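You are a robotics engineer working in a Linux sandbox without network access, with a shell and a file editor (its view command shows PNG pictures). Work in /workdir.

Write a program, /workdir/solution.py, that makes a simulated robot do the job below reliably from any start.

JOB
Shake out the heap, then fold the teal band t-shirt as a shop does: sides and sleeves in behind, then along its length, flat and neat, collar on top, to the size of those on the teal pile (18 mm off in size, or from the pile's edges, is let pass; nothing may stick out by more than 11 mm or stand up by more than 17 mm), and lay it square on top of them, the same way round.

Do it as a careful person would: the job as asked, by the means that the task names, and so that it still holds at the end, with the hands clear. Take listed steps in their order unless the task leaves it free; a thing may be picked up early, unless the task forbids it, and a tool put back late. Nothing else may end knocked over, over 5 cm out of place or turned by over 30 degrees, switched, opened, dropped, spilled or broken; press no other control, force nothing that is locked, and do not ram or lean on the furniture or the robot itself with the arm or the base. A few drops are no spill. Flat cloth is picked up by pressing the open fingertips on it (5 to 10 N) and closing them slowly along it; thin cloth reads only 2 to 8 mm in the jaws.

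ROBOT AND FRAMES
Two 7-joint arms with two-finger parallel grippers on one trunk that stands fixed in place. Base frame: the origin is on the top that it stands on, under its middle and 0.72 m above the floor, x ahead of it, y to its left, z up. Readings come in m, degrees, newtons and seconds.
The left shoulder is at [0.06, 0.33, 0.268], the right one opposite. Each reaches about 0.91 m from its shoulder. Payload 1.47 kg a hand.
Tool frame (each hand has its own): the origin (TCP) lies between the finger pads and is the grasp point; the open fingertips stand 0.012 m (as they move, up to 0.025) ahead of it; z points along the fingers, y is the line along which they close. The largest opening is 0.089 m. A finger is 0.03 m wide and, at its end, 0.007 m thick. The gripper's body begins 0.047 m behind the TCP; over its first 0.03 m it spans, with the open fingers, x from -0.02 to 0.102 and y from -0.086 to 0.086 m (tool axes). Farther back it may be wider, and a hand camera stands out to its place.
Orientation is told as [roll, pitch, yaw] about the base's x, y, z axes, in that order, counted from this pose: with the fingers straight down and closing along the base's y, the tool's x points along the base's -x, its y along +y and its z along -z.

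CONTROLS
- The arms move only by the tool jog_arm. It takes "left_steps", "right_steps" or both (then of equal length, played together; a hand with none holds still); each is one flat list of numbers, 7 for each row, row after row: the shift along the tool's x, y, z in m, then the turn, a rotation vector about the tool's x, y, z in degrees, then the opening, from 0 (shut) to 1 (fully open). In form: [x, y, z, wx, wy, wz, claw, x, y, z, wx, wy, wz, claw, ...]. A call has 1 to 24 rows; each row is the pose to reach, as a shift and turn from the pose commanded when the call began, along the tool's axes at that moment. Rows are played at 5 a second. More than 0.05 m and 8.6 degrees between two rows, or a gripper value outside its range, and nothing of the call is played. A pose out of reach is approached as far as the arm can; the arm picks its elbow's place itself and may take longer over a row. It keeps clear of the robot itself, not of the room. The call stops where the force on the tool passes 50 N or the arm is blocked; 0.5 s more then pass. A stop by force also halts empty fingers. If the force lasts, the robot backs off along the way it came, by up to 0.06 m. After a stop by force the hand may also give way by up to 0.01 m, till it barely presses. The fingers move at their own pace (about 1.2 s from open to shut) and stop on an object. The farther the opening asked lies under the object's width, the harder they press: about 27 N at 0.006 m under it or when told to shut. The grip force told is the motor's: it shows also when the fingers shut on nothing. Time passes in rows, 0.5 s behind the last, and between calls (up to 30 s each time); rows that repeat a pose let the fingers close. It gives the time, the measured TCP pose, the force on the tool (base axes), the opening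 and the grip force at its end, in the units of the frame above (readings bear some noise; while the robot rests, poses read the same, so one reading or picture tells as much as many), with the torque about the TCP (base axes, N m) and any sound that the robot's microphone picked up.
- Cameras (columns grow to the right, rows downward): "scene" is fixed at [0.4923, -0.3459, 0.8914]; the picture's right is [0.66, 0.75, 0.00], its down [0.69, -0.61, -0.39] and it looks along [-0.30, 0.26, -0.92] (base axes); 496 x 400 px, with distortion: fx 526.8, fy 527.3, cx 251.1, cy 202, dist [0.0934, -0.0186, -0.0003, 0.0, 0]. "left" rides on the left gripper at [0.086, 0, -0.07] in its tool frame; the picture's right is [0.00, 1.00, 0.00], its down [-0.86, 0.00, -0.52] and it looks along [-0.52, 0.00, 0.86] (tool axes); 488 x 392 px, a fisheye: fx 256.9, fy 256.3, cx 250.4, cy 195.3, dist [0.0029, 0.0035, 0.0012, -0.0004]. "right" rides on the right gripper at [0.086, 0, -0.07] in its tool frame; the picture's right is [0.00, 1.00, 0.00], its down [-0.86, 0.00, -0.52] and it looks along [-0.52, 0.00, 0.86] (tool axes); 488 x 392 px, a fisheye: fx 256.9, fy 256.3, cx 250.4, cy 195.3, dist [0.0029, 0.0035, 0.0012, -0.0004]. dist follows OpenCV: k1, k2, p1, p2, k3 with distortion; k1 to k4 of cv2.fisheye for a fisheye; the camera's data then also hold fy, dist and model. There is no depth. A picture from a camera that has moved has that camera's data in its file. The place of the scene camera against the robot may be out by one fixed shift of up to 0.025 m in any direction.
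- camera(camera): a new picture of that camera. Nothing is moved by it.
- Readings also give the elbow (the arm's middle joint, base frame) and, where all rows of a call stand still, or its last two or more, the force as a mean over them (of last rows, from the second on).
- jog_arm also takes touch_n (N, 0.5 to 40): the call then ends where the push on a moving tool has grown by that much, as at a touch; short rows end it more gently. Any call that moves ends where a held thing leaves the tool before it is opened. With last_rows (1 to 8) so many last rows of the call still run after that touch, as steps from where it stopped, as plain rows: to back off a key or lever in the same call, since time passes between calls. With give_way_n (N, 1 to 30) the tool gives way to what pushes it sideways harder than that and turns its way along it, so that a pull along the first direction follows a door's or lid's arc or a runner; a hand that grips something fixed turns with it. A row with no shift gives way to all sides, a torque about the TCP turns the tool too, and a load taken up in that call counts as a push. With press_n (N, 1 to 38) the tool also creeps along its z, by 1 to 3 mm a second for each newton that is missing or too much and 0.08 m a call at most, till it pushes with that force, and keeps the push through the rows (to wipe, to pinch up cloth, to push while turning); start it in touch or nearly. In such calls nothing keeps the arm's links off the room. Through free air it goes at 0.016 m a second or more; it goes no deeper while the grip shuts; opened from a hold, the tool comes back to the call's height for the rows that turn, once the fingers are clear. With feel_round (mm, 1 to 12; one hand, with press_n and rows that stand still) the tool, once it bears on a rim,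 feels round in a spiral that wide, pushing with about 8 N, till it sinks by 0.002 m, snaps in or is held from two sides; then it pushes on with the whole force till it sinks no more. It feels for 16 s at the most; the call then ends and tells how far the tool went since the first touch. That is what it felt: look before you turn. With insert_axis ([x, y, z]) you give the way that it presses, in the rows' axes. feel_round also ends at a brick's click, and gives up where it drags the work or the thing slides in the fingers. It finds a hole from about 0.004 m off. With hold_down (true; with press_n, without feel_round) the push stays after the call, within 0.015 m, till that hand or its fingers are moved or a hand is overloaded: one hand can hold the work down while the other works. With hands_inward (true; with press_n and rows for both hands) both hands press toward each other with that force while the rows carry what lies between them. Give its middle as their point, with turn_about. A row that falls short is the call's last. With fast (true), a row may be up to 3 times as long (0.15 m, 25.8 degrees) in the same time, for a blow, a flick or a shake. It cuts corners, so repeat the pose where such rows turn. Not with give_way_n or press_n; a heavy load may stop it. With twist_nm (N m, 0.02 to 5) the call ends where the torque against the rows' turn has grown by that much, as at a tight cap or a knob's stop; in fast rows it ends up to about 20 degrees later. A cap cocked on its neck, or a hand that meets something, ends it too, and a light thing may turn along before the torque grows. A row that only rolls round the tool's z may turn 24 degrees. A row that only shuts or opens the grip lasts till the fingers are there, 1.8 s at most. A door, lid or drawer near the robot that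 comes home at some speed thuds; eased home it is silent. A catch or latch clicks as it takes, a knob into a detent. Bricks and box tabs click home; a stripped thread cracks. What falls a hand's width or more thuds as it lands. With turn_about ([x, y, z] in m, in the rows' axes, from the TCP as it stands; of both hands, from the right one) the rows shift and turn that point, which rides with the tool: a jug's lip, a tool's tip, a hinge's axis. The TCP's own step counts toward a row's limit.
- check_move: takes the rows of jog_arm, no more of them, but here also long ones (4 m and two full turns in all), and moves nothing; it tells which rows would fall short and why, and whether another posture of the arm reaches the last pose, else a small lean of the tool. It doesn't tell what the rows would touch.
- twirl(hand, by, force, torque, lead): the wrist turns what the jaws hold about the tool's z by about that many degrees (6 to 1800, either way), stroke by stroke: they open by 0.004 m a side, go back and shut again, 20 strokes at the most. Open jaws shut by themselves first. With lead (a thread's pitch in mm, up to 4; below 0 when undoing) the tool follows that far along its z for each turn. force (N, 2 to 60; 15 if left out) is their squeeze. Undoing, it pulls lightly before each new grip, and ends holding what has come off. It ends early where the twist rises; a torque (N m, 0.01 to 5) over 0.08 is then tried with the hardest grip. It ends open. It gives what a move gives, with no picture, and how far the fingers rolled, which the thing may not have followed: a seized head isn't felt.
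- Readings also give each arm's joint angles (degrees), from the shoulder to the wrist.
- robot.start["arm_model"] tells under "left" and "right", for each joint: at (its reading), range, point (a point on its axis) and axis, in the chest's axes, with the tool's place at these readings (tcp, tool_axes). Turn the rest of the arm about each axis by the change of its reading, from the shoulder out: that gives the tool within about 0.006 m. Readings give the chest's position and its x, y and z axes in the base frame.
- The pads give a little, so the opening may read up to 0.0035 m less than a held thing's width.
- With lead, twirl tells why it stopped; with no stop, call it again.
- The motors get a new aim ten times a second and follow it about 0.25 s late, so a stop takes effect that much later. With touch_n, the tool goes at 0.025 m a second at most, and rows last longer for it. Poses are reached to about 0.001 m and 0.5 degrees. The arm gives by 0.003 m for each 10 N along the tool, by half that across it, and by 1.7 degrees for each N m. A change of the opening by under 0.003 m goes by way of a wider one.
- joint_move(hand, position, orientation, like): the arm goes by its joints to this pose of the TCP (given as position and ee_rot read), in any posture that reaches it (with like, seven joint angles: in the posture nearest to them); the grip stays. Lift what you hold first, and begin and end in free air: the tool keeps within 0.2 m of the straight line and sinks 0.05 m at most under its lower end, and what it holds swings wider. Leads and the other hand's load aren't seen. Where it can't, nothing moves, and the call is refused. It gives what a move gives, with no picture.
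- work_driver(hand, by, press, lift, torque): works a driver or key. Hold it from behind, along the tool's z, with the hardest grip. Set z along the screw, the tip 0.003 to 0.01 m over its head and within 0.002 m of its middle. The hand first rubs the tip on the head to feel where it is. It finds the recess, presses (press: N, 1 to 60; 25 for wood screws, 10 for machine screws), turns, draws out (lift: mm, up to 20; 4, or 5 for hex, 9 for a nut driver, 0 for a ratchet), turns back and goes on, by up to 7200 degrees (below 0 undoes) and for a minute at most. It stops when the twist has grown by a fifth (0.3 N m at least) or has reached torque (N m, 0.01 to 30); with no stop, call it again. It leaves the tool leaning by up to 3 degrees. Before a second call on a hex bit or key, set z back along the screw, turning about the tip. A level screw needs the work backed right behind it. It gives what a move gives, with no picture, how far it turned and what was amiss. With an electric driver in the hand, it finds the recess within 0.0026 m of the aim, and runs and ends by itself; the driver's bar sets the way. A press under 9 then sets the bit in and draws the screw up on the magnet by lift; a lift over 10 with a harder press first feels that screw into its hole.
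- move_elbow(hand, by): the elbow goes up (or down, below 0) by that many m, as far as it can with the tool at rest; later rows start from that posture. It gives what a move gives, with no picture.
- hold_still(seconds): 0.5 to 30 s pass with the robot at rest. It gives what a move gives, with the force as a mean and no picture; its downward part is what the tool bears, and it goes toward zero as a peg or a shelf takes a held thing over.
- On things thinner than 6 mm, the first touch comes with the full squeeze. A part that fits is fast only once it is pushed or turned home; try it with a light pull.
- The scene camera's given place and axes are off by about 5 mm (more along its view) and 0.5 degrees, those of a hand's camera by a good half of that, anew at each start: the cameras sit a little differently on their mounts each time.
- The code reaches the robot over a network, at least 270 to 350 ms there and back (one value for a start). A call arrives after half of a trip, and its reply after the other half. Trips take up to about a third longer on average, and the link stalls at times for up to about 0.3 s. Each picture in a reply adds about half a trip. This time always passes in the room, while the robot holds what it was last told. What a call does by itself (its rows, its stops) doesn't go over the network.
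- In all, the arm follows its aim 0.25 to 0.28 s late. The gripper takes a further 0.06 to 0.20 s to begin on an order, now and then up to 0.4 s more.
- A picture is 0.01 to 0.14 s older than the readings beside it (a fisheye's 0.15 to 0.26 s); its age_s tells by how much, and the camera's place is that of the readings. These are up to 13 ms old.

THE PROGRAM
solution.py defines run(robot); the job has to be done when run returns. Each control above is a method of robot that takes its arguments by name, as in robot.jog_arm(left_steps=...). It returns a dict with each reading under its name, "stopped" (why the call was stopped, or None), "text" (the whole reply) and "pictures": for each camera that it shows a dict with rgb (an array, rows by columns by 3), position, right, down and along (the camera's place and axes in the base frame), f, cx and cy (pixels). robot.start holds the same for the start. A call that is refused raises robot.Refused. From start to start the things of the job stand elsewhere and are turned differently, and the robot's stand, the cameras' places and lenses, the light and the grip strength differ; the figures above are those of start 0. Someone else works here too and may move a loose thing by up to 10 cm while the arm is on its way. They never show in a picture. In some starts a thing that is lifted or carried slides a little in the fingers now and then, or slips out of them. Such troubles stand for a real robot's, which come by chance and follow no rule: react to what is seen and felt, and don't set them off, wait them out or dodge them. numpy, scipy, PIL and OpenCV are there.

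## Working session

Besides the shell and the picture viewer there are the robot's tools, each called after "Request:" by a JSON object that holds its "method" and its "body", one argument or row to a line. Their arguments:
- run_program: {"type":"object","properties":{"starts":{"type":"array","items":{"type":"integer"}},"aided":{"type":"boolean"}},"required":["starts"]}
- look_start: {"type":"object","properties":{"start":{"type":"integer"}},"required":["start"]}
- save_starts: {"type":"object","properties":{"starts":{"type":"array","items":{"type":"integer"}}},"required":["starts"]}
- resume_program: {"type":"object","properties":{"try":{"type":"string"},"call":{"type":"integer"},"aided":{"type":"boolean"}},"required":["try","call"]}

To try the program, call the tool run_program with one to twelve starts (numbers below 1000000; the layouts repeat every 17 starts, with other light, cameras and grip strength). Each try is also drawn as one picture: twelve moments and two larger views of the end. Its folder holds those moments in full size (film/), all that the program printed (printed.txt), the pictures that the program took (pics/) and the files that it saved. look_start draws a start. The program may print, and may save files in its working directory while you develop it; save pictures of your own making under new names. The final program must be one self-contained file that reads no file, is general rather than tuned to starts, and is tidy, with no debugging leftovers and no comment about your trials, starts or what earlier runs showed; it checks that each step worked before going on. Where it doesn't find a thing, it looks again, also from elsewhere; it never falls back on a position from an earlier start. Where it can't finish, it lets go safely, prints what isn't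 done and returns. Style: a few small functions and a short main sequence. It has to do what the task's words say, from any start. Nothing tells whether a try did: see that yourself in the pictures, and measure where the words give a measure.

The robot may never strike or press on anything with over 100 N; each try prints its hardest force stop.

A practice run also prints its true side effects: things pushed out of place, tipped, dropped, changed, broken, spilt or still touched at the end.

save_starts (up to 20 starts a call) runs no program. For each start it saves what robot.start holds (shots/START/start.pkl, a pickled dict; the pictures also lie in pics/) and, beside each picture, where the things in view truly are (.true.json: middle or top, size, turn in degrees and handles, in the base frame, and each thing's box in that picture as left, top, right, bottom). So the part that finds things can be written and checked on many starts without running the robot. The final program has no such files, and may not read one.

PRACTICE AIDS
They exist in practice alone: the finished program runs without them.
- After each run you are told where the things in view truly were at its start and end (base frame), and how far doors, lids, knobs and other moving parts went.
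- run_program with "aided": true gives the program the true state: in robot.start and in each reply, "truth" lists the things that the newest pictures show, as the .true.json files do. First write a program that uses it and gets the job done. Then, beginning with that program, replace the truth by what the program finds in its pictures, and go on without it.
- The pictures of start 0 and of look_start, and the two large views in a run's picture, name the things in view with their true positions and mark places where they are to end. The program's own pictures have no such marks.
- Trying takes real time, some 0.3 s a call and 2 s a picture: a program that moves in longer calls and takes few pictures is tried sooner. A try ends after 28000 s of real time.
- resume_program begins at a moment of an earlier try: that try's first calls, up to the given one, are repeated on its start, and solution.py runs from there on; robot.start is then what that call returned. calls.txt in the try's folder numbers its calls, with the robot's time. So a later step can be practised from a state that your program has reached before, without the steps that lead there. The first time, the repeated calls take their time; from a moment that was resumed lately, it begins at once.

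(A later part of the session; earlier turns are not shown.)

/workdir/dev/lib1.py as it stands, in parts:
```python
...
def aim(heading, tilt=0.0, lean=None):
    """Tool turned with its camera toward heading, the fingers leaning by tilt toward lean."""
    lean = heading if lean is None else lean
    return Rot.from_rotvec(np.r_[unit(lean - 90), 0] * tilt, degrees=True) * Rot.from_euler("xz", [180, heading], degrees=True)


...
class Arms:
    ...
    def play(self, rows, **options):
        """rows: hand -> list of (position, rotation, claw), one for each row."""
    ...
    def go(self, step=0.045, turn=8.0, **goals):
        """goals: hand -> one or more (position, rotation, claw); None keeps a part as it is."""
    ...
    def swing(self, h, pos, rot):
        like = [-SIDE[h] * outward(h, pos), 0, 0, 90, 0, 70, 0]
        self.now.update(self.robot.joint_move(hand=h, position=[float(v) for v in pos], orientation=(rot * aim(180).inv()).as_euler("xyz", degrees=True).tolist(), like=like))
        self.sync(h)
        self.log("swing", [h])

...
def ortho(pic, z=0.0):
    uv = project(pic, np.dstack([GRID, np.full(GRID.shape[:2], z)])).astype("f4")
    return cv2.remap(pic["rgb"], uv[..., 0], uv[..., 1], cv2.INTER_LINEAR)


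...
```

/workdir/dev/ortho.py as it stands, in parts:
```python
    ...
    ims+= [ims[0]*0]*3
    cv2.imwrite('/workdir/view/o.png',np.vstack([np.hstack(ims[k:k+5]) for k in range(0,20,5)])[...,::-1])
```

Request:
{"method": "run_program", "body": {
  "starts": [9,10,13,14,15,7],
  "aided": true
}}

```text
start 9: the program ran to its end; ended at 29 s after 13 calls; force stops 0; side effects: ts tee is still touched; picture: runs/005_start9/film.png
truly, at the start (base frame, m): teal band t-shirt middle [0.617, -0.155, 0.035], its own corners (two of the hem, then the upper outer ends) [[0.536, -0.16, 0.002], [0.609, -0.133, 0.001], [0.644, -0.251, 0.001], [0.548, -0.09, 0.003]], the middle of its top edge [0.714, -0.196, 0.002], 17% lying open; folded teal t-shirt middle [0.54, 0.341, 0.031], turned 106.0 degrees
truly, at the end (base frame, m): teal band t-shirt middle [0.358, -0.045, 0.035], its own corners (two of the hem, then the upper outer ends) [[0.238, 0.008, 0.051], [0.44, -0.08, 0.002], [0.561, -0.149, 0.006], [0.323, 0.024, 0.001]], the middle of its top edge [0.402, -0.129, 0.041], 24% lying open
  [   4] t=3.6 swing  R [0.36, -0.2801, 0.4202] F[-0.2, 0.3, 0.1] w88.8 q[10, -42, 0, 125, 0, 84, -1]
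  [   8] t=7.5 swing  L [0.3596, 0.2003, 0.4203] F[0.5, -0.2, -0.7] w89.0 q[22, -38, 1, 123, 0, 82, 3]
  [  11] t=7.5 cam left  taken
     truth own [[0.536, -0.16, 0.002], [0.609, -0.133, 0.001], [0.644, -0.251, 0.001], [0.548, -0.09, 0.003]] neck [0.714, -0.196, 0.002] open 0.17 top 0.127
  [  14] t=7.5 cam right  taken
     truth own [[0.536, -0.16, 0.002], [0.609, -0.133, 0.001], [0.644, -0.251, 0.001], [0.548, -0.09, 0.003]] neck [0.714, -0.196, 0.002] open 0.17 top 0.127
  [  33] t=12.1 jog 13   R [0.5527, -0.1592, 0.0341] F[1.8, 1.7, 9.9] w55.8 q[23, 26, -4, 118, 2, 35, -76]
  [ 123] t=16.4 jog 9 {'press_n': 7}  R [0.5483, -0.1588, 0.0392] F[0.1, 0.8, 7.9] w8.5 q[23, 25, -4, 118, 2, 37, -76]
  [ 171] t=20.4 jog 16   R [0.5038, -0.1799, 0.6756] F[1.0, 0.4, -0.9] w7.8 q[4, -30, 9, 104, 12, 41, -8] L [0.3601, 0.2191, 0.349] F[-0.5, 0.2, 0.4] w89.0 q[45, -73, -44, 159, 7, 47, -60]
  [ 179] t=20.4 cam left  taken
     truth own [[0.513, -0.155, 0.638], [0.516, -0.138, 0.389], [0.547, -0.15, 0.331], [0.525, -0.116, 0.546]] neck [0.613, -0.158, 0.48] open 0.1 top 0.703
  [ 213] t=23.3 jog 6 {'fast': True}  R [0.5024, -0.1812, 0.673] F[3.2, 1.2, -3.7] w7.1 q[5, -30, 8, 105, 11, 41, -7]
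  [ 219] t=23.3 cam left  taken
     truth own [[0.516, -0.146, 0.634], [0.481, -0.133, 0.378], [0.554, -0.145, 0.31], [0.586, -0.098, 0.555]] neck [0.566, -0.213, 0.459] open 0.09 top 0.701
  [ 267] t=28.2 jog 17   R [0.2513, 0.0031, 0.1222] F[-0.4, -0.5, -0.2] w7.1 q[42, -17, 22, 161, 18, 15, -13] L [0.4201, 0.0999, 0.4992] F[-0.7, -0.1, -0.5] w89.0 q[37, -14, -3, 91, -1, 89, 1]
  [ 274] t=28.2 cam left  taken
     truth own [[0.238, 0.008, 0.051], [0.44, -0.08, 0.002], [0.561, -0.149, 0.006], [0.323, 0.024, 0.001]] neck [0.402, -0.129, 0.041] open 0.24 top 0.131
  [ 287] t=28.2 cam scene  taken
     truth own [[0.238, 0.008, 0.051], [0.44, -0.08, 0.002], [0.561, -0.149, 0.006], [0.323, 0.024, 0.001]] neck [0.402, -0.129, 0.041] open 0.24 top 0.131

start 10: the program ran to its end; ended at 33 s after 13 calls; force stops 0; side effects: ts tee is still touched; picture: runs/005_start10/film.png
truly, at the start (base frame, m): teal band t-shirt middle [0.608, -0.146, 0.035], its own corners (two of the hem, then the upper outer ends) [[0.527, -0.15, 0.002], [0.601, -0.124, 0.001], [0.634, -0.243, 0.001], [0.54, -0.079, 0.003]], the middle of its top edge [0.705, -0.189, 0.002], 17% lying open
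truly, at the end (base frame, m): teal band t-shirt middle [0.402, -0.071, 0.033], its own corners (two of the hem, then the upper outer ends) [[0.41, -0.094, 0.045], [0.38, -0.075, 0.04], [0.263, -0.043, 0.089], [0.505, -0.225, 0.001]], the middle of its top edge [0.515, -0.063, 0.037], 28% lying open; folded teal t-shirt middle [0.544, 0.263, 0.031], turned 107.0 degrees; folded teal t-shirt middle [0.545, 0.253, 0.01], turned 105.0 degrees
  [   4] t=3.8 swing  R [0.3596, -0.2802, 0.4201] F[0.1, -0.4, -0.6] w88.8 q[9, -42, 0, 125, 0, 84, -1]
  [   8] t=7.5 swing  L [0.3601, 0.2005, 0.4197] F[0.7, 0.7, 0.5] w89.0 q[23, -38, 1, 123, 0, 81, 3]
  [  12] t=7.5 cam left  taken
     truth own [[0.527, -0.15, 0.002], [0.601, -0.124, 0.001], [0.634, -0.243, 0.001], [0.54, -0.079, 0.003]] neck [0.705, -0.189, 0.002] open 0.17 top 0.127
  [  14] t=7.5 cam right  taken
     truth own [[0.527, -0.15, 0.002], [0.601, -0.124, 0.001], [0.634, -0.243, 0.001], [0.54, -0.079, 0.003]] neck [0.705, -0.189, 0.002] open 0.17 top 0.127
  [  32] t=11.6 jog 12   R [0.6344, -0.2317, 0.0319] F[-0.6, 0.5, 7.8] w54.4 q[9, 36, 1, 101, 0, 43, -5]
  [ 168] t=20.4 jog 9 {'press_n': 7}  R [0.6343, -0.2305, 0.0339] F[-1.3, 0.4, 6.8] w3.1 q[9, 36, 1, 101, 0, 43, -5]
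  [ 203] t=24.4 jog 16   R [0.4991, -0.1813, 0.6763] F[0.4, -0.2, -1.0] w2.0 q[11, -30, 5, 105, 7, 41, -4] L [0.3595, 0.2189, 0.3498] F[-0.4, 0.1, -0.9] w89.0 q[45, -73, -43, 159, 8, 47, -60]
  [ 211] t=24.4 cam left  taken
     truth own [[0.558, -0.241, 0.48], [0.58, -0.209, 0.538], [0.515, -0.215, 0.63], [0.449, -0.177, 0.263]] neck [0.602, -0.128, 0.414] open 0.12 top 0.693
  [ 235] t=27.2 jog 6 {'fast': True}  R [0.5039, -0.179, 0.6687] F[4.6, 0.2, -4.0] w2.0 q[11, -30, 5, 105, 6, 40, -4]
  [ 241] t=27.2 cam left  taken
     truth own [[0.591, -0.21, 0.468], [0.576, -0.196, 0.513], [0.514, -0.214, 0.628], [0.43, -0.157, 0.265]] neck [0.59, -0.147, 0.399] open 0.12 top 0.689
  [ 300] t=32.0 jog 17   R [0.2525, 0.0021, 0.1246] F[-0.4, -0.7, 0.1] w1.8 q[45, -18, 18, 162, 14, 15, -10] L [0.4198, 0.0993, 0.4999] F[0.3, -0.5, 1.0] w89.0 q[36, -14, -3, 90, -1, 90, 1]
  [ 305] t=32.0 cam left  taken
     truth own [[0.41, -0.094, 0.044], [0.38, -0.075, 0.04], [0.263, -0.043, 0.089], [0.505, -0.225, 0.001]] neck [0.515, -0.062, 0.037] open 0.28 top 0.122
  [ 311] t=32.0 cam scene  taken
     truth own [[0.41, -0.094, 0.044], [0.38, -0.075, 0.04], [0.263, -0.043, 0.089], [0.505, -0.225, 0.001]] neck [0.515, -0.063, 0.037] open 0.28 top 0.122

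start 13: the program ran to its end; ended at 29 s after 13 calls; force stops 0; side effects: ts tee is still touched; picture: runs/005_start13/film.png
truly, at the start (base frame, m): teal band t-shirt middle [0.602, -0.129, 0.035], its own corners (two of the hem, then the upper outer ends) [[0.524, -0.11, 0.002], [0.602, -0.106, 0.001], [0.601, -0.229, 0.001], [0.556, -0.046, 0.003]], the middle of its top edge [0.684, -0.196, 0.002], 17% lying open
truly, at the end (base frame, m): teal band t-shirt middle [0.362, -0.079, 0.032], its own corners (two of the hem, then the upper outer ends) [[0.405, -0.122, 0.002], [0.521, -0.229, 0.01], [0.54, -0.17, 0.011], [0.228, 0.022, 0.03]], the middle of its top edge [0.408, -0.08, 0.037], 31% lying open
  [   4] t=3.6 swing  R [0.3603, -0.2797, 0.4195] F[0.2, -0.8, 0.5] w88.8 q[10, -42, 0, 125, 0, 83, -1]
  [   8] t=7.4 swing  L [0.3598, 0.2008, 0.4196] F[0.2, 0.0, 1.5] w89.0 q[23, -38, 1, 123, 0, 82, 3]
  [  12] t=7.4 cam left  taken
     truth own [[0.524, -0.11, 0.002], [0.602, -0.106, 0.001], [0.601, -0.229, 0.001], [0.556, -0.046, 0.003]] neck [0.684, -0.196, 0.002] open 0.17 top 0.127
  [  14] t=7.4 cam right  taken
     truth own [[0.524, -0.11, 0.002], [0.602, -0.106, 0.001], [0.601, -0.229, 0.001], [0.556, -0.046, 0.003]] neck [0.684, -0.196, 0.002] open 0.17 top 0.127
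  [  29] t=11.6 jog 12   R [0.5631, -0.0533, 0.0313] F[-0.4, -1.3, 6.3] w54.4 q[20, 35, 10, 103, -8, 43, 6]
  [ 111] t=15.7 jog 9 {'press_n': 7}  R [0.5627, -0.0525, 0.0346] F[-0.1, -0.5, 6.1] w6.0 q[20, 35, 10, 103, -8, 43, 6]
  [ 162] t=20.2 jog 16   R [0.5009, -0.1825, 0.6763] F[0.1, -0.1, -0.7] w5.4 q[13, -30, 3, 104, 6, 41, -4] L [0.3602, 0.2186, 0.3505] F[-1.2, 0.1, 0.3] w89.0 q[45, -72, -43, 159, 8, 47, -60]
  [ 170] t=20.2 cam left  taken
     truth own [[0.513, -0.148, 0.392], [0.55, -0.246, 0.285], [0.536, -0.164, 0.293], [0.505, -0.152, 0.66]] neck [0.618, -0.194, 0.497] open 0.11 top 0.693
  [ 203] t=23.0 jog 6 {'fast': True}  R [0.5132, -0.1794, 0.6641] F[4.2, 0.5, -5.4] w5.4 q[13, -28, 3, 105, 6, 40, -4]
  [ 210] t=23.0 cam left  taken
     truth own [[0.495, -0.132, 0.375], [0.547, -0.275, 0.274], [0.562, -0.202, 0.278], [0.548, -0.134, 0.605]] neck [0.559, -0.216, 0.474] open 0.12 top 0.686
  [ 249] t=27.8 jog 17   R [0.2473, 0.0017, 0.1227] F[0.6, -1.0, 0.3] w4.7 q[46, -18, 18, 162, 14, 15, -8] L [0.4206, 0.0984, 0.5023] F[0.4, 0.1, -0.6] w89.0 q[36, -14, -3, 90, -1, 90, 1]
  [ 254] t=27.8 cam left  taken
     truth own [[0.405, -0.122, 0.002], [0.521, -0.229, 0.01], [0.54, -0.17, 0.011], [0.229, 0.02, 0.03]] neck [0.408, -0.08, 0.037] open 0.31 top 0.119
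  [ 261] t=27.8 cam scene  taken
     truth own [[0.405, -0.122, 0.002], [0.521, -0.229, 0.01], [0.54, -0.17, 0.011], [0.228, 0.022, 0.03]] neck [0.408, -0.08, 0.037] open 0.31 top 0.12

start 14: the program ran to its end; ended at 30 s after 13 calls; force stops 0; side effects: ts tee is still touched; picture: runs/005_start14/film.png
truly, at the start (base frame, m): teal band t-shirt middle [0.628, -0.122, 0.035], its own corners (two of the hem, then the upper outer ends) [[0.548, -0.114, 0.002], [0.625, -0.1, 0.001], [0.64, -0.222, 0.001], [0.571, -0.047, 0.003]], the middle of its top edge [0.718, -0.179, 0.002], 17% lying open; folded teal t-shirt middle [0.557, 0.3, 0.031], turned 97.0 degrees; folded teal t-shirt middle [0.557, 0.291, 0.01], turned 95.0 degrees
truly, at the end (base frame, m): teal band t-shirt middle [0.421, -0.066, 0.027], its own corners (two of the hem, then the upper outer ends) [[0.628, -0.173, 0.009], [0.598, -0.163, 0.004], [0.385, -0.049, 0.001], [0.421, -0.139, 0.008]], the middle of its top edge [0.267, -0.008, 0.089], 27% lying open; folded teal t-shirt middle [0.557, 0.3, 0.031], turned 97.0 degrees; folded teal t-shirt middle [0.557, 0.291, 0.01], turned 95.0 degrees
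  [   4] t=3.9 swing  R [0.3601, -0.2799, 0.4193] F[0.4, 0.7, 0.5] w89.0 q[10, -42, 0, 125, 0, 83, 0]
  [   8] t=7.7 swing  L [0.3596, 0.2004, 0.4202] F[0.5, 0.0, 0.4] w88.6 q[23, -38, 1, 123, 0, 81, 3]
  [  12] t=7.7 cam left  taken
     truth own [[0.548, -0.114, 0.002], [0.625, -0.1, 0.001], [0.64, -0.222, 0.001], [0.571, -0.047, 0.003]] neck [0.718, -0.179, 0.002] open 0.17 top 0.128
  [  14] t=7.7 cam right  taken
     truth own [[0.548, -0.114, 0.002], [0.625, -0.1, 0.001], [0.64, -0.222, 0.001], [0.571, -0.047, 0.003]] neck [0.718, -0.179, 0.002] open 0.17 top 0.128
  [  35] t=12.3 jog 13   R [0.7095, -0.1733, 0.0333] F[0.1, 1.1, 11.0] w54.2 q[13, 52, 0, 72, 0, 56, -44]
  [ 114] t=16.8 jog 9 {'press_n': 7}  R [0.7093, -0.1737, 0.0332] F[-1.1, 0.1, 6.6] w3.5 q[13, 52, 0, 72, 0, 56, -44]
  [ 156] t=20.9 jog 16   R [0.5003, -0.1757, 0.6774] F[0.1, -0.5, 0.5] w3.5 q[5, -30, 9, 104, 10, 41, -6] L [0.3592, 0.2187, 0.3498] F[-0.5, 0.4, 0.1] w88.6 q[45, -72, -43, 159, 8, 47, -60]
  [ 163] t=20.9 cam left  taken
     truth own [[0.529, -0.092, 0.261], [0.548, -0.12, 0.278], [0.531, -0.198, 0.47], [0.6, -0.193, 0.424]] neck [0.516, -0.184, 0.657] open 0.1 top 0.695
  [ 190] t=23.8 jog 6 {'fast': True}  R [0.5012, -0.1795, 0.6753] F[5.6, 0.6, -4.7] w3.5 q[6, -30, 8, 104, 10, 42, -6]
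  [ 199] t=23.8 cam left  taken
     truth own [[0.61, -0.071, 0.249], [0.513, -0.149, 0.254], [0.493, -0.132, 0.47], [0.461, -0.211, 0.416]] neck [0.521, -0.19, 0.672] open 0.15 top 0.693
  [ 236] t=28.6 jog 17   R [0.2504, 0.0028, 0.1186] F[0.4, 0.2, 0.2] w3.5 q[41, -17, 23, 161, 18, 16, -12] L [0.4205, 0.1001, 0.4991] F[0.7, 0.0, -0.1] w88.6 q[36, -14, -3, 91, -1, 90, 1]
  [ 240] t=28.6 cam left  taken
     truth own [[0.628, -0.173, 0.009], [0.598, -0.163, 0.004], [0.385, -0.049, 0.001], [0.421, -0.139, 0.008]] neck [0.267, -0.008, 0.089] open 0.27 top 0.111
  [ 245] t=28.6 cam scene  taken
     truth own [[0.628, -0.173, 0.009], [0.598, -0.163, 0.004], [0.385, -0.049, 0.001], [0.421, -0.139, 0.008]] neck [0.267, -0.008, 0.089] open 0.27 top 0.111

start 15: the program ran to its end; ended at 27 s after 13 calls; force stops 0; side effects: ts tee is still touched; picture: runs/005_start15/film.png
truly, at the start (base frame, m): teal band t-shirt middle [0.618, -0.157, 0.035], its own corners (two of the hem, then the upper outer ends) [[0.54, -0.135, 0.002], [0.618, -0.134, 0.001], [0.612, -0.257, 0.001], [0.575, -0.073, 0.003]], the middle of its top edge [0.697, -0.228, 0.002], 17% lying open
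truly, at the end (base frame, m): teal band t-shirt middle [0.347, -0.042, 0.03], its own corners (two of the hem, then the upper outer ends) [[0.461, -0.122, 0.005], [0.442, -0.055, 0.023], [0.443, -0.027, 0.004], [0.482, -0.14, 0.012]], the middle of its top edge [0.392, -0.017, 0.001], 21% lying open; folded teal t-shirt middle [0.536, 0.32, 0.031], turned 111.0 degrees; folded teal t-shirt middle [0.539, 0.314, 0.01], turned 109.0 degrees
  [   4] t=3.6 swing  R [0.36, -0.2797, 0.4196] F[-0.5, -0.6, 0.0] w89.0 q[10, -42, 0, 125, 0, 84, -1]
  [   8] t=7.3 swing  L [0.3597, 0.2, 0.4196] F[0.4, 0.3, -0.2] w89.0 q[23, -38, 1, 122, 0, 82, 3]
  [  12] t=7.3 cam left  taken
     truth own [[0.54, -0.135, 0.002], [0.618, -0.134, 0.001], [0.612, -0.257, 0.001], [0.575, -0.073, 0.003]] neck [0.697, -0.228, 0.002] open 0.17 top 0.128
  [  15] t=7.3 cam right  taken
     truth own [[0.54, -0.135, 0.002], [0.618, -0.134, 0.001], [0.612, -0.257, 0.001], [0.575, -0.073, 0.003]] neck [0.697, -0.228, 0.002] open 0.17 top 0.128
  [  26] t=11.6 jog 11   R [0.6166, -0.1569, 0.1216] F[-1.0, -0.9, -0.2] w52.9 q[13, 28, 5, 98, -2, 55, 2]
  [  62] t=14.6 jog 1   R [0.6166, -0.157, 0.1219] F[-0.3, 0.2, -0.3] w3.5 q[13, 28, 5, 98, -2, 54, 2]
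  [ 106] t=18.2 jog 13   R [0.4954, -0.1763, 0.6797] F[0.0, -0.4, -0.2] w3.5 q[12, -30, 4, 104, 5, 41, -2] L [0.3604, 0.2194, 0.35] F[0.1, -0.8, -0.4] w89.0 q[45, -73, -44, 159, 8, 47, -61]
  [ 114] t=18.2 cam left  taken
     truth own [[0.521, -0.203, 0.421], [0.525, -0.136, 0.49], [0.624, -0.186, 0.452], [0.48, -0.15, 0.378]] neck [0.641, -0.15, 0.477] open 0.12 top 0.701
  [ 141] t=20.9 jog 6 {'fast': True}  R [0.5039, -0.1784, 0.6759] F[4.6, 1.6, -5.5] w3.5 q[12, -29, 4, 104, 5, 41, -3]
  [ 148] t=20.9 cam left  taken
     truth own [[0.534, -0.19, 0.402], [0.573, -0.162, 0.466], [0.551, -0.11, 0.429], [0.508, -0.172, 0.358]] neck [0.518, -0.086, 0.456] open 0.11 top 0.701
  [ 190] t=26.3 jog 19   R [0.2472, -0.0014, 0.1195] F[0.3, -0.3, 0.2] w3.5 q[49, -17, 14, 162, 12, 15, -8] L [0.418, 0.1004, 0.5011] F[-0.3, 0.0, 0.4] w89.0 q[36, -15, -3, 91, -1, 90, 1]
  [ 196] t=26.3 cam left  taken
     truth own [[0.461, -0.122, 0.005], [0.442, -0.055, 0.023], [0.443, -0.027, 0.004], [0.482, -0.139, 0.012]] neck [0.392, -0.017, 0.001] open 0.21 top 0.118
  [ 201] t=26.3 cam scene  taken
     truth own [[0.461, -0.122, 0.005], [0.442, -0.055, 0.023], [0.443, -0.027, 0.004], [0.482, -0.14, 0.012]] neck [0.392, -0.017, 0.001] open 0.21 top 0.118

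start 7: the program ran to its end; ended at 33 s after 13 calls; force stops 0; side effects: ts tee is still touched; picture: runs/005_start7/film.png
truly, at the start (base frame, m): teal band t-shirt middle [0.576, -0.214, 0.035], its own corners (two of the hem, then the upper outer ends) [[0.497, -0.199, 0.002], [0.575, -0.191, 0.001], [0.579, -0.314, 0.001], [0.526, -0.134, 0.003]], the middle of its top edge [0.66, -0.279, 0.002], 17% lying open; folded teal t-shirt middle [0.455, 0.29, 0.031], turned 80.0 degrees
truly, at the end (base frame, m): teal band t-shirt middle [0.413, -0.061, 0.032], its own corners (two of the hem, then the upper outer ends) [[0.383, -0.13, 0.025], [0.368, -0.094, 0.036], [0.261, -0.03, 0.038], [0.496, -0.13, 0.001]], the middle of its top edge [0.518, -0.082, 0.032], 27% lying open; folded teal t-shirt middle [0.455, 0.29, 0.031], turned 80.0 degrees; folded teal t-shirt middle [0.457, 0.293, 0.01], turned 78.0 degrees
  [   4] t=3.6 swing  R [0.3599, -0.2801, 0.4197] F[0.5, -0.2, 0.3] w88.8 q[10, -42, 0, 125, 0, 84, 0]
  [   9] t=7.4 swing  L [0.3601, 0.1999, 0.4195] F[0.1, 0.3, 0.2] w88.8 q[23, -38, 1, 123, 0, 82, 4]
  [  12] t=7.4 cam left  taken
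     truth own [[0.497, -0.199, 0.002], [0.575, -0.191, 0.001], [0.579, -0.314, 0.001], [0.526, -0.134, 0.003]] neck [0.66, -0.279, 0.002] open 0.17 top 0.127
  [  15] t=7.4 cam right  taken
     truth own [[0.497, -0.199, 0.002], [0.575, -0.191, 0.001], [0.579, -0.314, 0.001], [0.526, -0.134, 0.003]] neck [0.66, -0.279, 0.002] open 0.17 top 0.127
  [  31] t=11.4 jog 11   R [0.581, -0.3033, 0.0338] F[-1.3, 0.7, 4.2] w53.6 q[6, 26, -3, 117, 3, 37, -1]
  [ 177] t=20.4 jog 9 {'press_n': 7}  R [0.5819, -0.3021, 0.0338] F[-1.6, 1.9, 7.5] w2.7 q[6, 26, -3, 116, 3, 37, -1]
  [ 212] t=24.4 jog 16   R [0.4966, -0.1776, 0.6778] F[0.0, 0.2, -1.2] w2.1 q[13, -30, 4, 105, 4, 41, -3] L [0.36, 0.22, 0.3504] F[0.0, 0.6, 1.0] w88.8 q[45, -73, -44, 159, 8, 47, -61]
  [ 219] t=24.4 cam left  taken
     truth own [[0.537, -0.247, 0.488], [0.564, -0.211, 0.532], [0.497, -0.221, 0.61], [0.443, -0.162, 0.263]] neck [0.607, -0.152, 0.412] open 0.12 top 0.688
  [ 244] t=27.1 jog 6 {'fast': True}  R [0.4928, -0.1889, 0.6684] F[4.8, 0.8, -4.5] w1.4 q[14, -32, 2, 107, 5, 41, -4]
  [ 257] t=27.1 cam left  taken
     truth own [[0.592, -0.274, 0.5], [0.578, -0.252, 0.531], [0.499, -0.21, 0.588], [0.561, -0.225, 0.232]] neck [0.662, -0.222, 0.437] open 0.13 top 0.683
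  [ 343] t=32.1 jog 17   R [0.2649, 0.0091, 0.1222] F[-0.1, 0.0, -0.6] w1.4 q[45, -14, 16, 159, 12, 14, -10] L [0.4175, 0.1004, 0.5012] F[-0.1, 0.9, -0.7] w88.8 q[36, -14, -3, 90, -1, 90, 1]
  [ 347] t=32.1 cam left  taken
     truth own [[0.383, -0.13, 0.025], [0.368, -0.093, 0.036], [0.261, -0.03, 0.038], [0.496, -0.13, 0.001]] neck [0.518, -0.082, 0.032] open 0.27 top 0.109
  [ 351] t=32.1 cam scene  taken
     truth own [[0.383, -0.13, 0.025], [0.368, -0.094, 0.036], [0.261, -0.03, 0.038], [0.496, -0.13, 0.001]] neck [0.518, -0.082, 0.032] open 0.27 top 0.109
```

```bash
cd /workdir; ls runs; for d in runs/00[4-9]*; do echo $d; stat -c '%y' $d/solution.py $d/film.png; done
```

```text
002_start3
003_start13
005_start10
005_start13
005_start14
005_start15
005_start7
005_start9
runs/005_start10
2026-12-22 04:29:08.934131783 +0000
1970-01-01 00:00:00.000000000 +0000
runs/005_start13
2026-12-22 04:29:08.768344968 +0000
1970-01-01 00:00:00.000000000 +0000
runs/005_start14
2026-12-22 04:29:08.996241234 +0000
1970-01-01 00:00:00.000000000 +0000
runs/005_start15
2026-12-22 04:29:10.823562743 +0000
1970-01-01 00:00:00.000000000 +0000
runs/005_start7
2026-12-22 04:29:01.739795868 +0000
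1970-01-01 00:00:00.000000000 +0000
runs/005_start9
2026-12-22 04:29:09.954953205 +0000
1970-01-01 00:00:00.000000000 +0000
```

```bash
cd /workdir; cat > dev/util.py <<'E'
import json,glob,os,sys,cv2,numpy as np
def load(p):
    d=json.load(open(p[:-4]+'.json'))
    d={k:(np.array(v) if isinstance(v,list) else v) for k,v in d.items()}
    d['rgb']=cv2.imread(p)[...,::-1].copy(); return d
def pics(run): return sorted(p for p in glob.glob(f'/workdir/runs/{run}/pics/*.png') if not os.path.basename(p).startswith('000'))
def grid(ims,n,out,size=None):
    ims=[cv2.resize(i,size,interpolation=cv2.INTER_AREA) if size else i for i in ims]
    h=max(i.shape[0] for i in ims); w=max(i.shape[1] for i in ims)
    ims=[np.pad(i,((0,h-i.shape[0]),(0,w-i.shape[1]),(0,0))) for i in ims]
    ims+=[ims[0]*0]*(-len(ims)%n)
    cv2.imwrite('/workdir/view/'+out,np.vstack([np.hstack(ims[k:k+n]) for k in range(0,len(ims),n)])[...,::-1])
def label(im,t):
    im=np.ascontiguousarray(im); cv2.putText(im,str(t),(4,18),0,0.6,(255,255,0),2); return im
E
python3 - <<'E'
import sys; sys.path.insert(0,'dev')
from util import *
import lib1 as L
ims=[]
for s in [9,10,13,14,15,7]:
    ps=pics(f'005_start{s}')
    ims+=[label(load(ps[2])['rgb'],s),load(ps[3])['rgb'],L.ortho(load(ps[4]),0.02)[50:442,100:588],load(ps[5])['rgb']]
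grid(ims,4,'a.png',(400,322))
E
```

```text
(no output)
```

View /workdir/view/a.png

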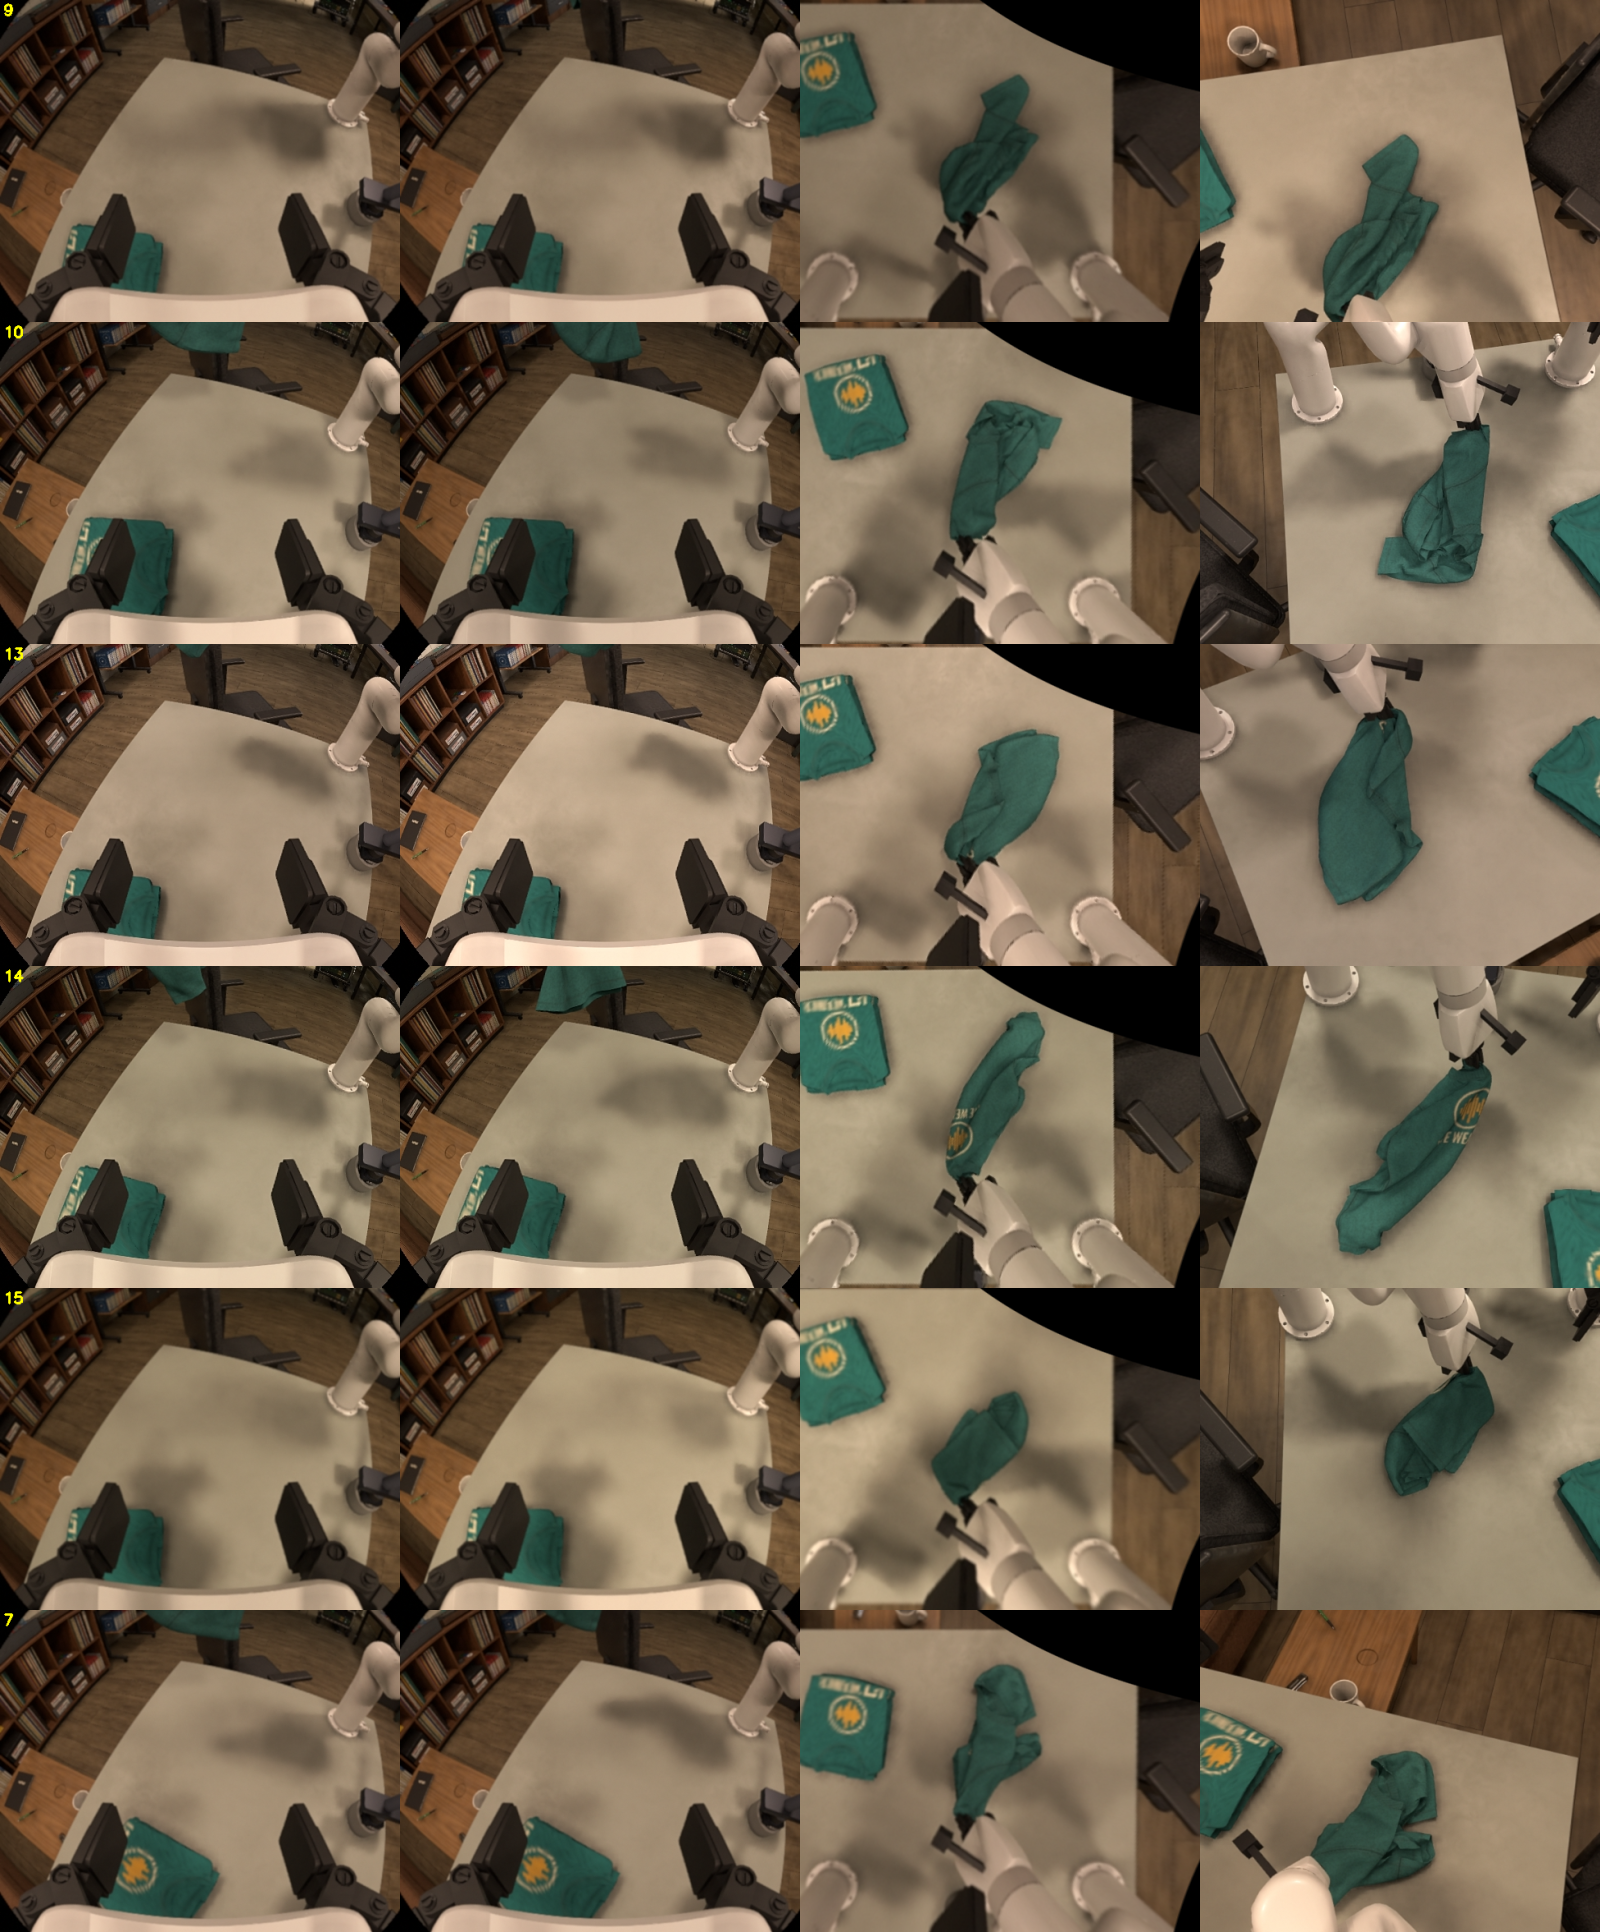

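```bash
cd /workdir; cat > dev/x3.py <<'E'

def run(robot):
    a = Arms(robot)
    a.swing("right", [0.36, -0.28, 0.3], aim(10, 14))
    a.swing("left", [0.3, 0.1, 0.3], aim(-20, 14))
    R = aim(0)
    a.go(left=([0.25, 0.1, 0.035], R, 0.45), right=([0.3, -0.2, 0.035], R, 0.45))
    a.go(left=([0.25, 0.1, 0.022],), right=([0.3, -0.2, 0.022],))
    for c in (0.2, 0.0, 0.45):
        a.go(left=[([0.25, 0.1, 0.0221], R, c)]*4, right=[([0.3, -0.2, 0.0221], R, c)]*4)
    a.go(left=([0.25, 0.1, 0.04],), right=([0.3, -0.2, 0.04],))
    p = a.pos["right"]
    a.play({"right": [(p - [0, 0, 0.03], R, 0.45)] + [(p - [0, 0, 0.03+0.0001*k], R, 0.0) for k in range(5)]}, touch_n=5, last_rows=5)
    a.claw["right"] = 0
    a.go(left=([0.25, 0.1, 0.034],), right=([0.3, -0.2, 0.028], R, 0.45))
    a.go(left=[()]*3, right=[()]*3, press_n=7)
    a.go(left=([0.25, 0.1, 0.034],), right=([0.3, -0.2, 0.028], R, 0.45))
    a.go(left=[()]*1, right=[()]*1, press_n=7)
    a.go(left=([0.25, 0.1, 0.034],), right=([0.3, -0.2, 0.028], R, 0.45))
    a.go(left=[(), (None, None, 0)], right=[(), (None, None, 0)], press_n=7)
    a.go(left=([0.25, 0.1, 0.3], R, 0.45), right=([0.3, -0.2, 0.3], R, 0.45))
    a.go(left=([0.55, 0.1, 0.3], R, 0.45), right=([0.6, -0.2, 0.3], R, 0.45), step=0.1, fast=True)
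    a.go(left=([0.25, 0.1, 0.3], R, 0.45), right=([0.3, -0.2, 0.3], R, 0.45), step=0.149, fast=True)
    for d in (0.2, 0.16, 0.13, 0.1, 0.08):
        a.go(left=([0.35, -0.05+d/2, 0.2], R, 0), right=([0.35, -0.05-d/2, 0.2], R, 0))
    for d in (0.2, 0.16, 0.13, 0.1, 0.08):
        a.go(left=([0.35, -0.05+d/2, 0.2], aim(90), 0), right=([0.35, -0.05-d/2, 0.2], aim(-90), 0))
    a.go(left=([0.4, 0.15, 0.2], aim(0), 1), right=([0.35, -0.3, 0.2], aim(0), 1))
    for x in (0.28, 0.24, 0.2, 0.17):
        a.go(right=([x, -0.33, 0.04], aim(0), 0.4))
    a.go(right=([0.3, -0.25, 0.1], aim(0), 0.4))
    for y in (-0.1, -0.14, -0.18):
        a.go(right=([0.1, y, 0.04], aim(0), 0.4))
E
cat dev/lib1.py dev/x3.py > solution.py
```

```text
(no output)
```

Request:
{"method": "run_program", "body": {
  "starts": [14]
}}

```text
start 14: the program ran to its end; ended at 73 s after 37 calls; force stops 0; side effects: none; picture: runs/006_start14/film.png
truly, at the start (base frame, m): teal band t-shirt middle [0.628, -0.122, 0.035], its own corners (two of the hem, then the upper outer ends) [[0.548, -0.114, 0.002], [0.625, -0.1, 0.001], [0.64, -0.222, 0.001], [0.571, -0.047, 0.003]], the middle of its top edge [0.718, -0.179, 0.002], 17% lying open; folded teal t-shirt middle [0.557, 0.3, 0.031], turned 97.0 degrees; folded teal t-shirt middle [0.557, 0.291, 0.01], turned 95.0 degrees
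truly, at the end (base frame, m): teal band t-shirt middle [0.628, -0.122, 0.035], its own corners (two of the hem, then the upper outer ends) [[0.548, -0.114, 0.002], [0.625, -0.1, 0.001], [0.64, -0.222, 0.001], [0.571, -0.047, 0.003]], the middle of its top edge [0.718, -0.179, 0.002], 17% lying open; folded teal t-shirt middle [0.557, 0.3, 0.031], turned 97.0 degrees; folded teal t-shirt middle [0.557, 0.291, 0.01], turned 95.0 degrees
, -0.4, -0.3] w0.0 q[-39, -52, 60, 140, 43, 77, 85]
  [  71] t=51.3 jog 1   L [0.3491, 0.031, 0.2003] F[-0.4, -0.6, -0.6] w0.0 q[80, -10, -33, 130, -6, 58, 141] R [0.3495, -0.1298, 0.1999] F[-0.3, 0.4, 0.0] w0.0 q[-40, -51, 61, 139, 44, 77, 86]
  [  73] t=52.4 jog 1   L [0.3496, 0.0152, 0.1992] F[-0.4, -0.1, -0.2] w0.0 q[80, -7, -32, 128, -4, 58, 141] R [0.3497, -0.1153, 0.2002] F[0.0, -0.6, 1.2] w0.0 q[-40, -52, 63, 137, 46, 77, 88]
  [  74] t=53.4 jog 1   L [0.3501, 0.0044, 0.1984] F[-0.9, 8.4, 0.0] w0.0 q[81, -6, -32, 127, -3, 57, 140] R [0.349, -0.1036, 0.1994] F[0.5, -8.4, -0.5] w0.0 q[-40, -51, 64, 137, 46, 77, 89]
  [  77] t=54.5 jog 1   L [0.3523, 0.001, 0.197] F[-2.3, 25.4, 1.9] w0.0 q[80, -6, -32, 128, -1, 55, 139] R [0.3504, -0.1008, 0.1979] F[2.2, -25.0, -2.3] w0.0 q[-40, -50, 64, 137, 48, 77, 89]
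  [  82] t=57.8 jog 12   L [0.3979, 0.1393, 0.2102] F[-0.7, 0.5, 0.5] w89.0 q[83, -21, -48, 133, -20, 64, 46] R [0.3501, -0.2876, 0.2117] F[-0.1, 0.3, -0.4] w88.4 q[-26, -41, 31, 150, 19, 67, -9]
  [  85] t=60.5 jog 5   R [0.2814, -0.3326, 0.04] F[-0.1, 0.3, -0.4] w35.5 q[-22, -28, 32, 177, 29, 31, -19]
  [  88] t=63.2 jog 1   R [0.2508, -0.3314, 0.0396] F[1.6, 0.6, 0.0] w35.5 q[34, -49, -58, 180, -59, 49, 35] right hand out of reach, approached as far as the arm can: row 1 (row 1: the arm would meet the robot's body; short by 0.01 m and 0.0 degrees)
  [  91] t=65.9 jog 2   R [0.2326, -0.332, 0.0398] F[-0.1, -0.7, -0.1] w35.5 q[44, -112, -90, 181, -90, 112, 46] right hand out of reach, approached as far as the arm can: row 1 (row 1: joint 4 at its end (1 is at the shoulder); short by 0.007 m and 0.0 degrees)
  [  92] t=67.0 jog 2   R [0.2317, -0.3318, 0.0396] F[-0.4, 0.3, -0.7] w35.5 q[44, -113, -91, 181, -90, 114, 46] right hand out of reach, approached as far as the arm can: row 1 (row 1: joint 4 at its end (1 is at the shoulder); short by 0.031 m and 0.0 degrees)
  [  93] t=68.5 jog 3   R [0.298, -0.2488, 0.101] F[0.6, 0.2, 0.1] w35.5 q[90, -92, -70, 162, -71, 98, 73]
  [  96] t=70.7 jog 6   R [0.0989, -0.1007, 0.0423] F[0.4, 0.1, 0.1] w35.5 q[142, -76, -82, 169, -79, 78, 131]
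  [  97] t=71.9 jog 1   R [0.1005, -0.1403, 0.0426] F[0.1, 1.2, -1.3] w35.5 q[127, -80, -78, 177, -78, 80, 124]
  [  99] t=73.2 jog 1   R [0.1016, -0.1615, 0.0426] F[-0.4, -0.3, -0.3] w35.5 q[120, -111, -89, 181, -88, 111, 122] right hand out of reach, approached as far as the arm can: row 1 (row 1: joint 4 at its end (1 is at the shoulder); short by 0.019 m and 0.0 degrees)
```

```bash
cd /workdir; head -22 runs/006_start14/printed.txt | sed 's/ q\[[^]]*\]//g' | cut -c1-330
```

```text
  [   3] t=3.4 swing  R [0.3601, -0.2801, 0.2993] F[-0.6, -0.1, 0.3] w89.0
  [   6] t=8.2 swing  L [0.3002, 0.1002, 0.2997] F[0.5, -0.8, -0.2] w88.6
  [   8] t=10.4 jog 7   L [0.2489, 0.0982, 0.0357] F[0.7, 0.5, -0.4] w39.4 R [0.2988, -0.2008, 0.0357] F[0.2, -0.6, 0.6] w40.3
  [   9] t=11.5 jog 1   L [0.2487, 0.0978, 0.0241] F[-2.1, 2.0, 7.4] w39.9 R [0.2999, -0.2003, 0.0241] F[-1.4, 0.3, 3.0] w40.3
  [  15] t=14.5 jog 4   L [0.2501, 0.0979, 0.0254] F[-0.1, 0.6, 7.5] w16.1 R [0.3002, -0.201, 0.0252] F[-2.3, -2.0, 9.4] w17.7
  [  19] t=16.8 jog 4   L [0.2498, 0.0977, 0.0244] F[-1.4, 2.7, 6.9] w0.0 R [0.2998, -0.2004, 0.0245] F[-1.4, -0.8, 5.9] w0.2
  [  23] t=19.7 jog 4   L [0.2498, 0.0978, 0.0243] F[0.7, 0.1, -0.1] w40.0 R [0.2996, -0.2003, 0.0245] F[-0.1, -0.3, -0.6] w40.1
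  [  25] t=20.7 jog 1   L [0.2491, 0.1004, 0.0389] F[-0.1, -0.5, 0.1] w40.0 R [0.2994, -0.2004, 0.0408] F[-0.1, -1.2, 0.9] w40.1
  [  29] t=25.3 jog 6 {'touch_n': 5, 'last_rows': 5}  R [0.3, -0.2007, 0.0246] F[-1.2, -0.9, 6.1] w0.1 a touch in row 1; it went on from row 2
  [  33] t=26.9 jog 1   L [0.2504, 0.1004, 0.0336] F[0.1, -0.9, 0.0] w40.0 R [0.2996, -0.1993, 0.0273] F[0.1, -0.2, -0.7] w40.2
  [  35] t=28.4 jog 3 {'press_n': 7}  L [0.2508, 0.1, 0.0251] F[-0.2, 0.4, -0.5] w40.0 R [0.2997, -0.1988, 0.024] F[-5.1, -2.0, 10.8] w40.9
  [  37] t=29.5 jog 1   L [0.2501, 0.1001, 0.034] F[1.3, 0.1, -0.4] w40.0 R [0.2998, -0.2, 0.0248] F[0.7, -0.2, 1.1] w40.0
  [  39] t=30.6 jog 1 {'press_n': 7}  L [0.25, 0.0996, 0.0315] F[0.0, 0.5, -0.6] w40.0 R [0.3007, -0.1999, 0.0242] F[-0.9, -1.0, 5.2] w40.0
  [  40] t=31.6 jog 1   L [0.25, 0.1001, 0.034] F[0.2, 0.9, -0.3] w40.0 R [0.2999, -0.1998, 0.0266] F[-0.5, 0.1, 0.2] w40.0
  [  45] t=33.9 jog 2 {'press_n': 7}  L [0.25, 0.0997, 0.0266] F[-0.1, 0.0, -0.1] w0.1 R [0.3002, -0.1994, 0.0244] F[-2.4, -1.3, 8.9] w0.0
  [  49] t=36.1 jog 7   L [0.2509, 0.102, 0.299] F[0.8, -0.9, 0.3] w40.7 R [0.2994, -0.1999, 0.2988] F[-1.1, 0.0, 1.0] w40.6
  [  52] t=38.6 jog 4 {'fast': True}  L [0.5494, 0.1018, 0.3004] F[-0.4, 0.8, -0.4] w40.7 R [0.598, -0.2015, 0.2992] F[0.5, -0.2, 1.3] w40.6
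  [  54] t=40.0 jog 3 {'fast': True}  L [0.2466, 0.0995, 0.3024] F[-0.5, -0.7, -0.8] w40.7 R [0.2958, -0.1978, 0.3017] F[-0.3, -0.4, -0.3] w40.6
  [  56] t=42.5 jog 4   L [0.3476, 0.0499, 0.2003] F[-1.0, -0.3, 0.5] w0.0 R [0.3491, -0.1509, 0.1983] F[0.6, -0.1, 0.1] w0.0
  [  58] t=43.5 jog 1   L [0.3479, 0.0307, 0.2009] F[-0.5, 0.0, 0.6] w0.0 R [0.3482, -0.1311, 0.1987] F[0.0, 0.4, 0.0] w0.0
  [  60] t=44.6 jog 1   L [0.3495, 0.0144, 0.2004] F[0.0, -1.0, 0.3] w0.0 R [0.3488, -0.1152, 0.199] F[0.1, 0.3, 0.1] w0.0
  [  62] t=45.7 jog 1   L [0.351, 0.0005, 0.1995] F[0.2, 2.5, 0.6] w0.0 R [0.3492, -0.1025, 0.1985] F[0.4, -2.0, 1.4] w0.0
```

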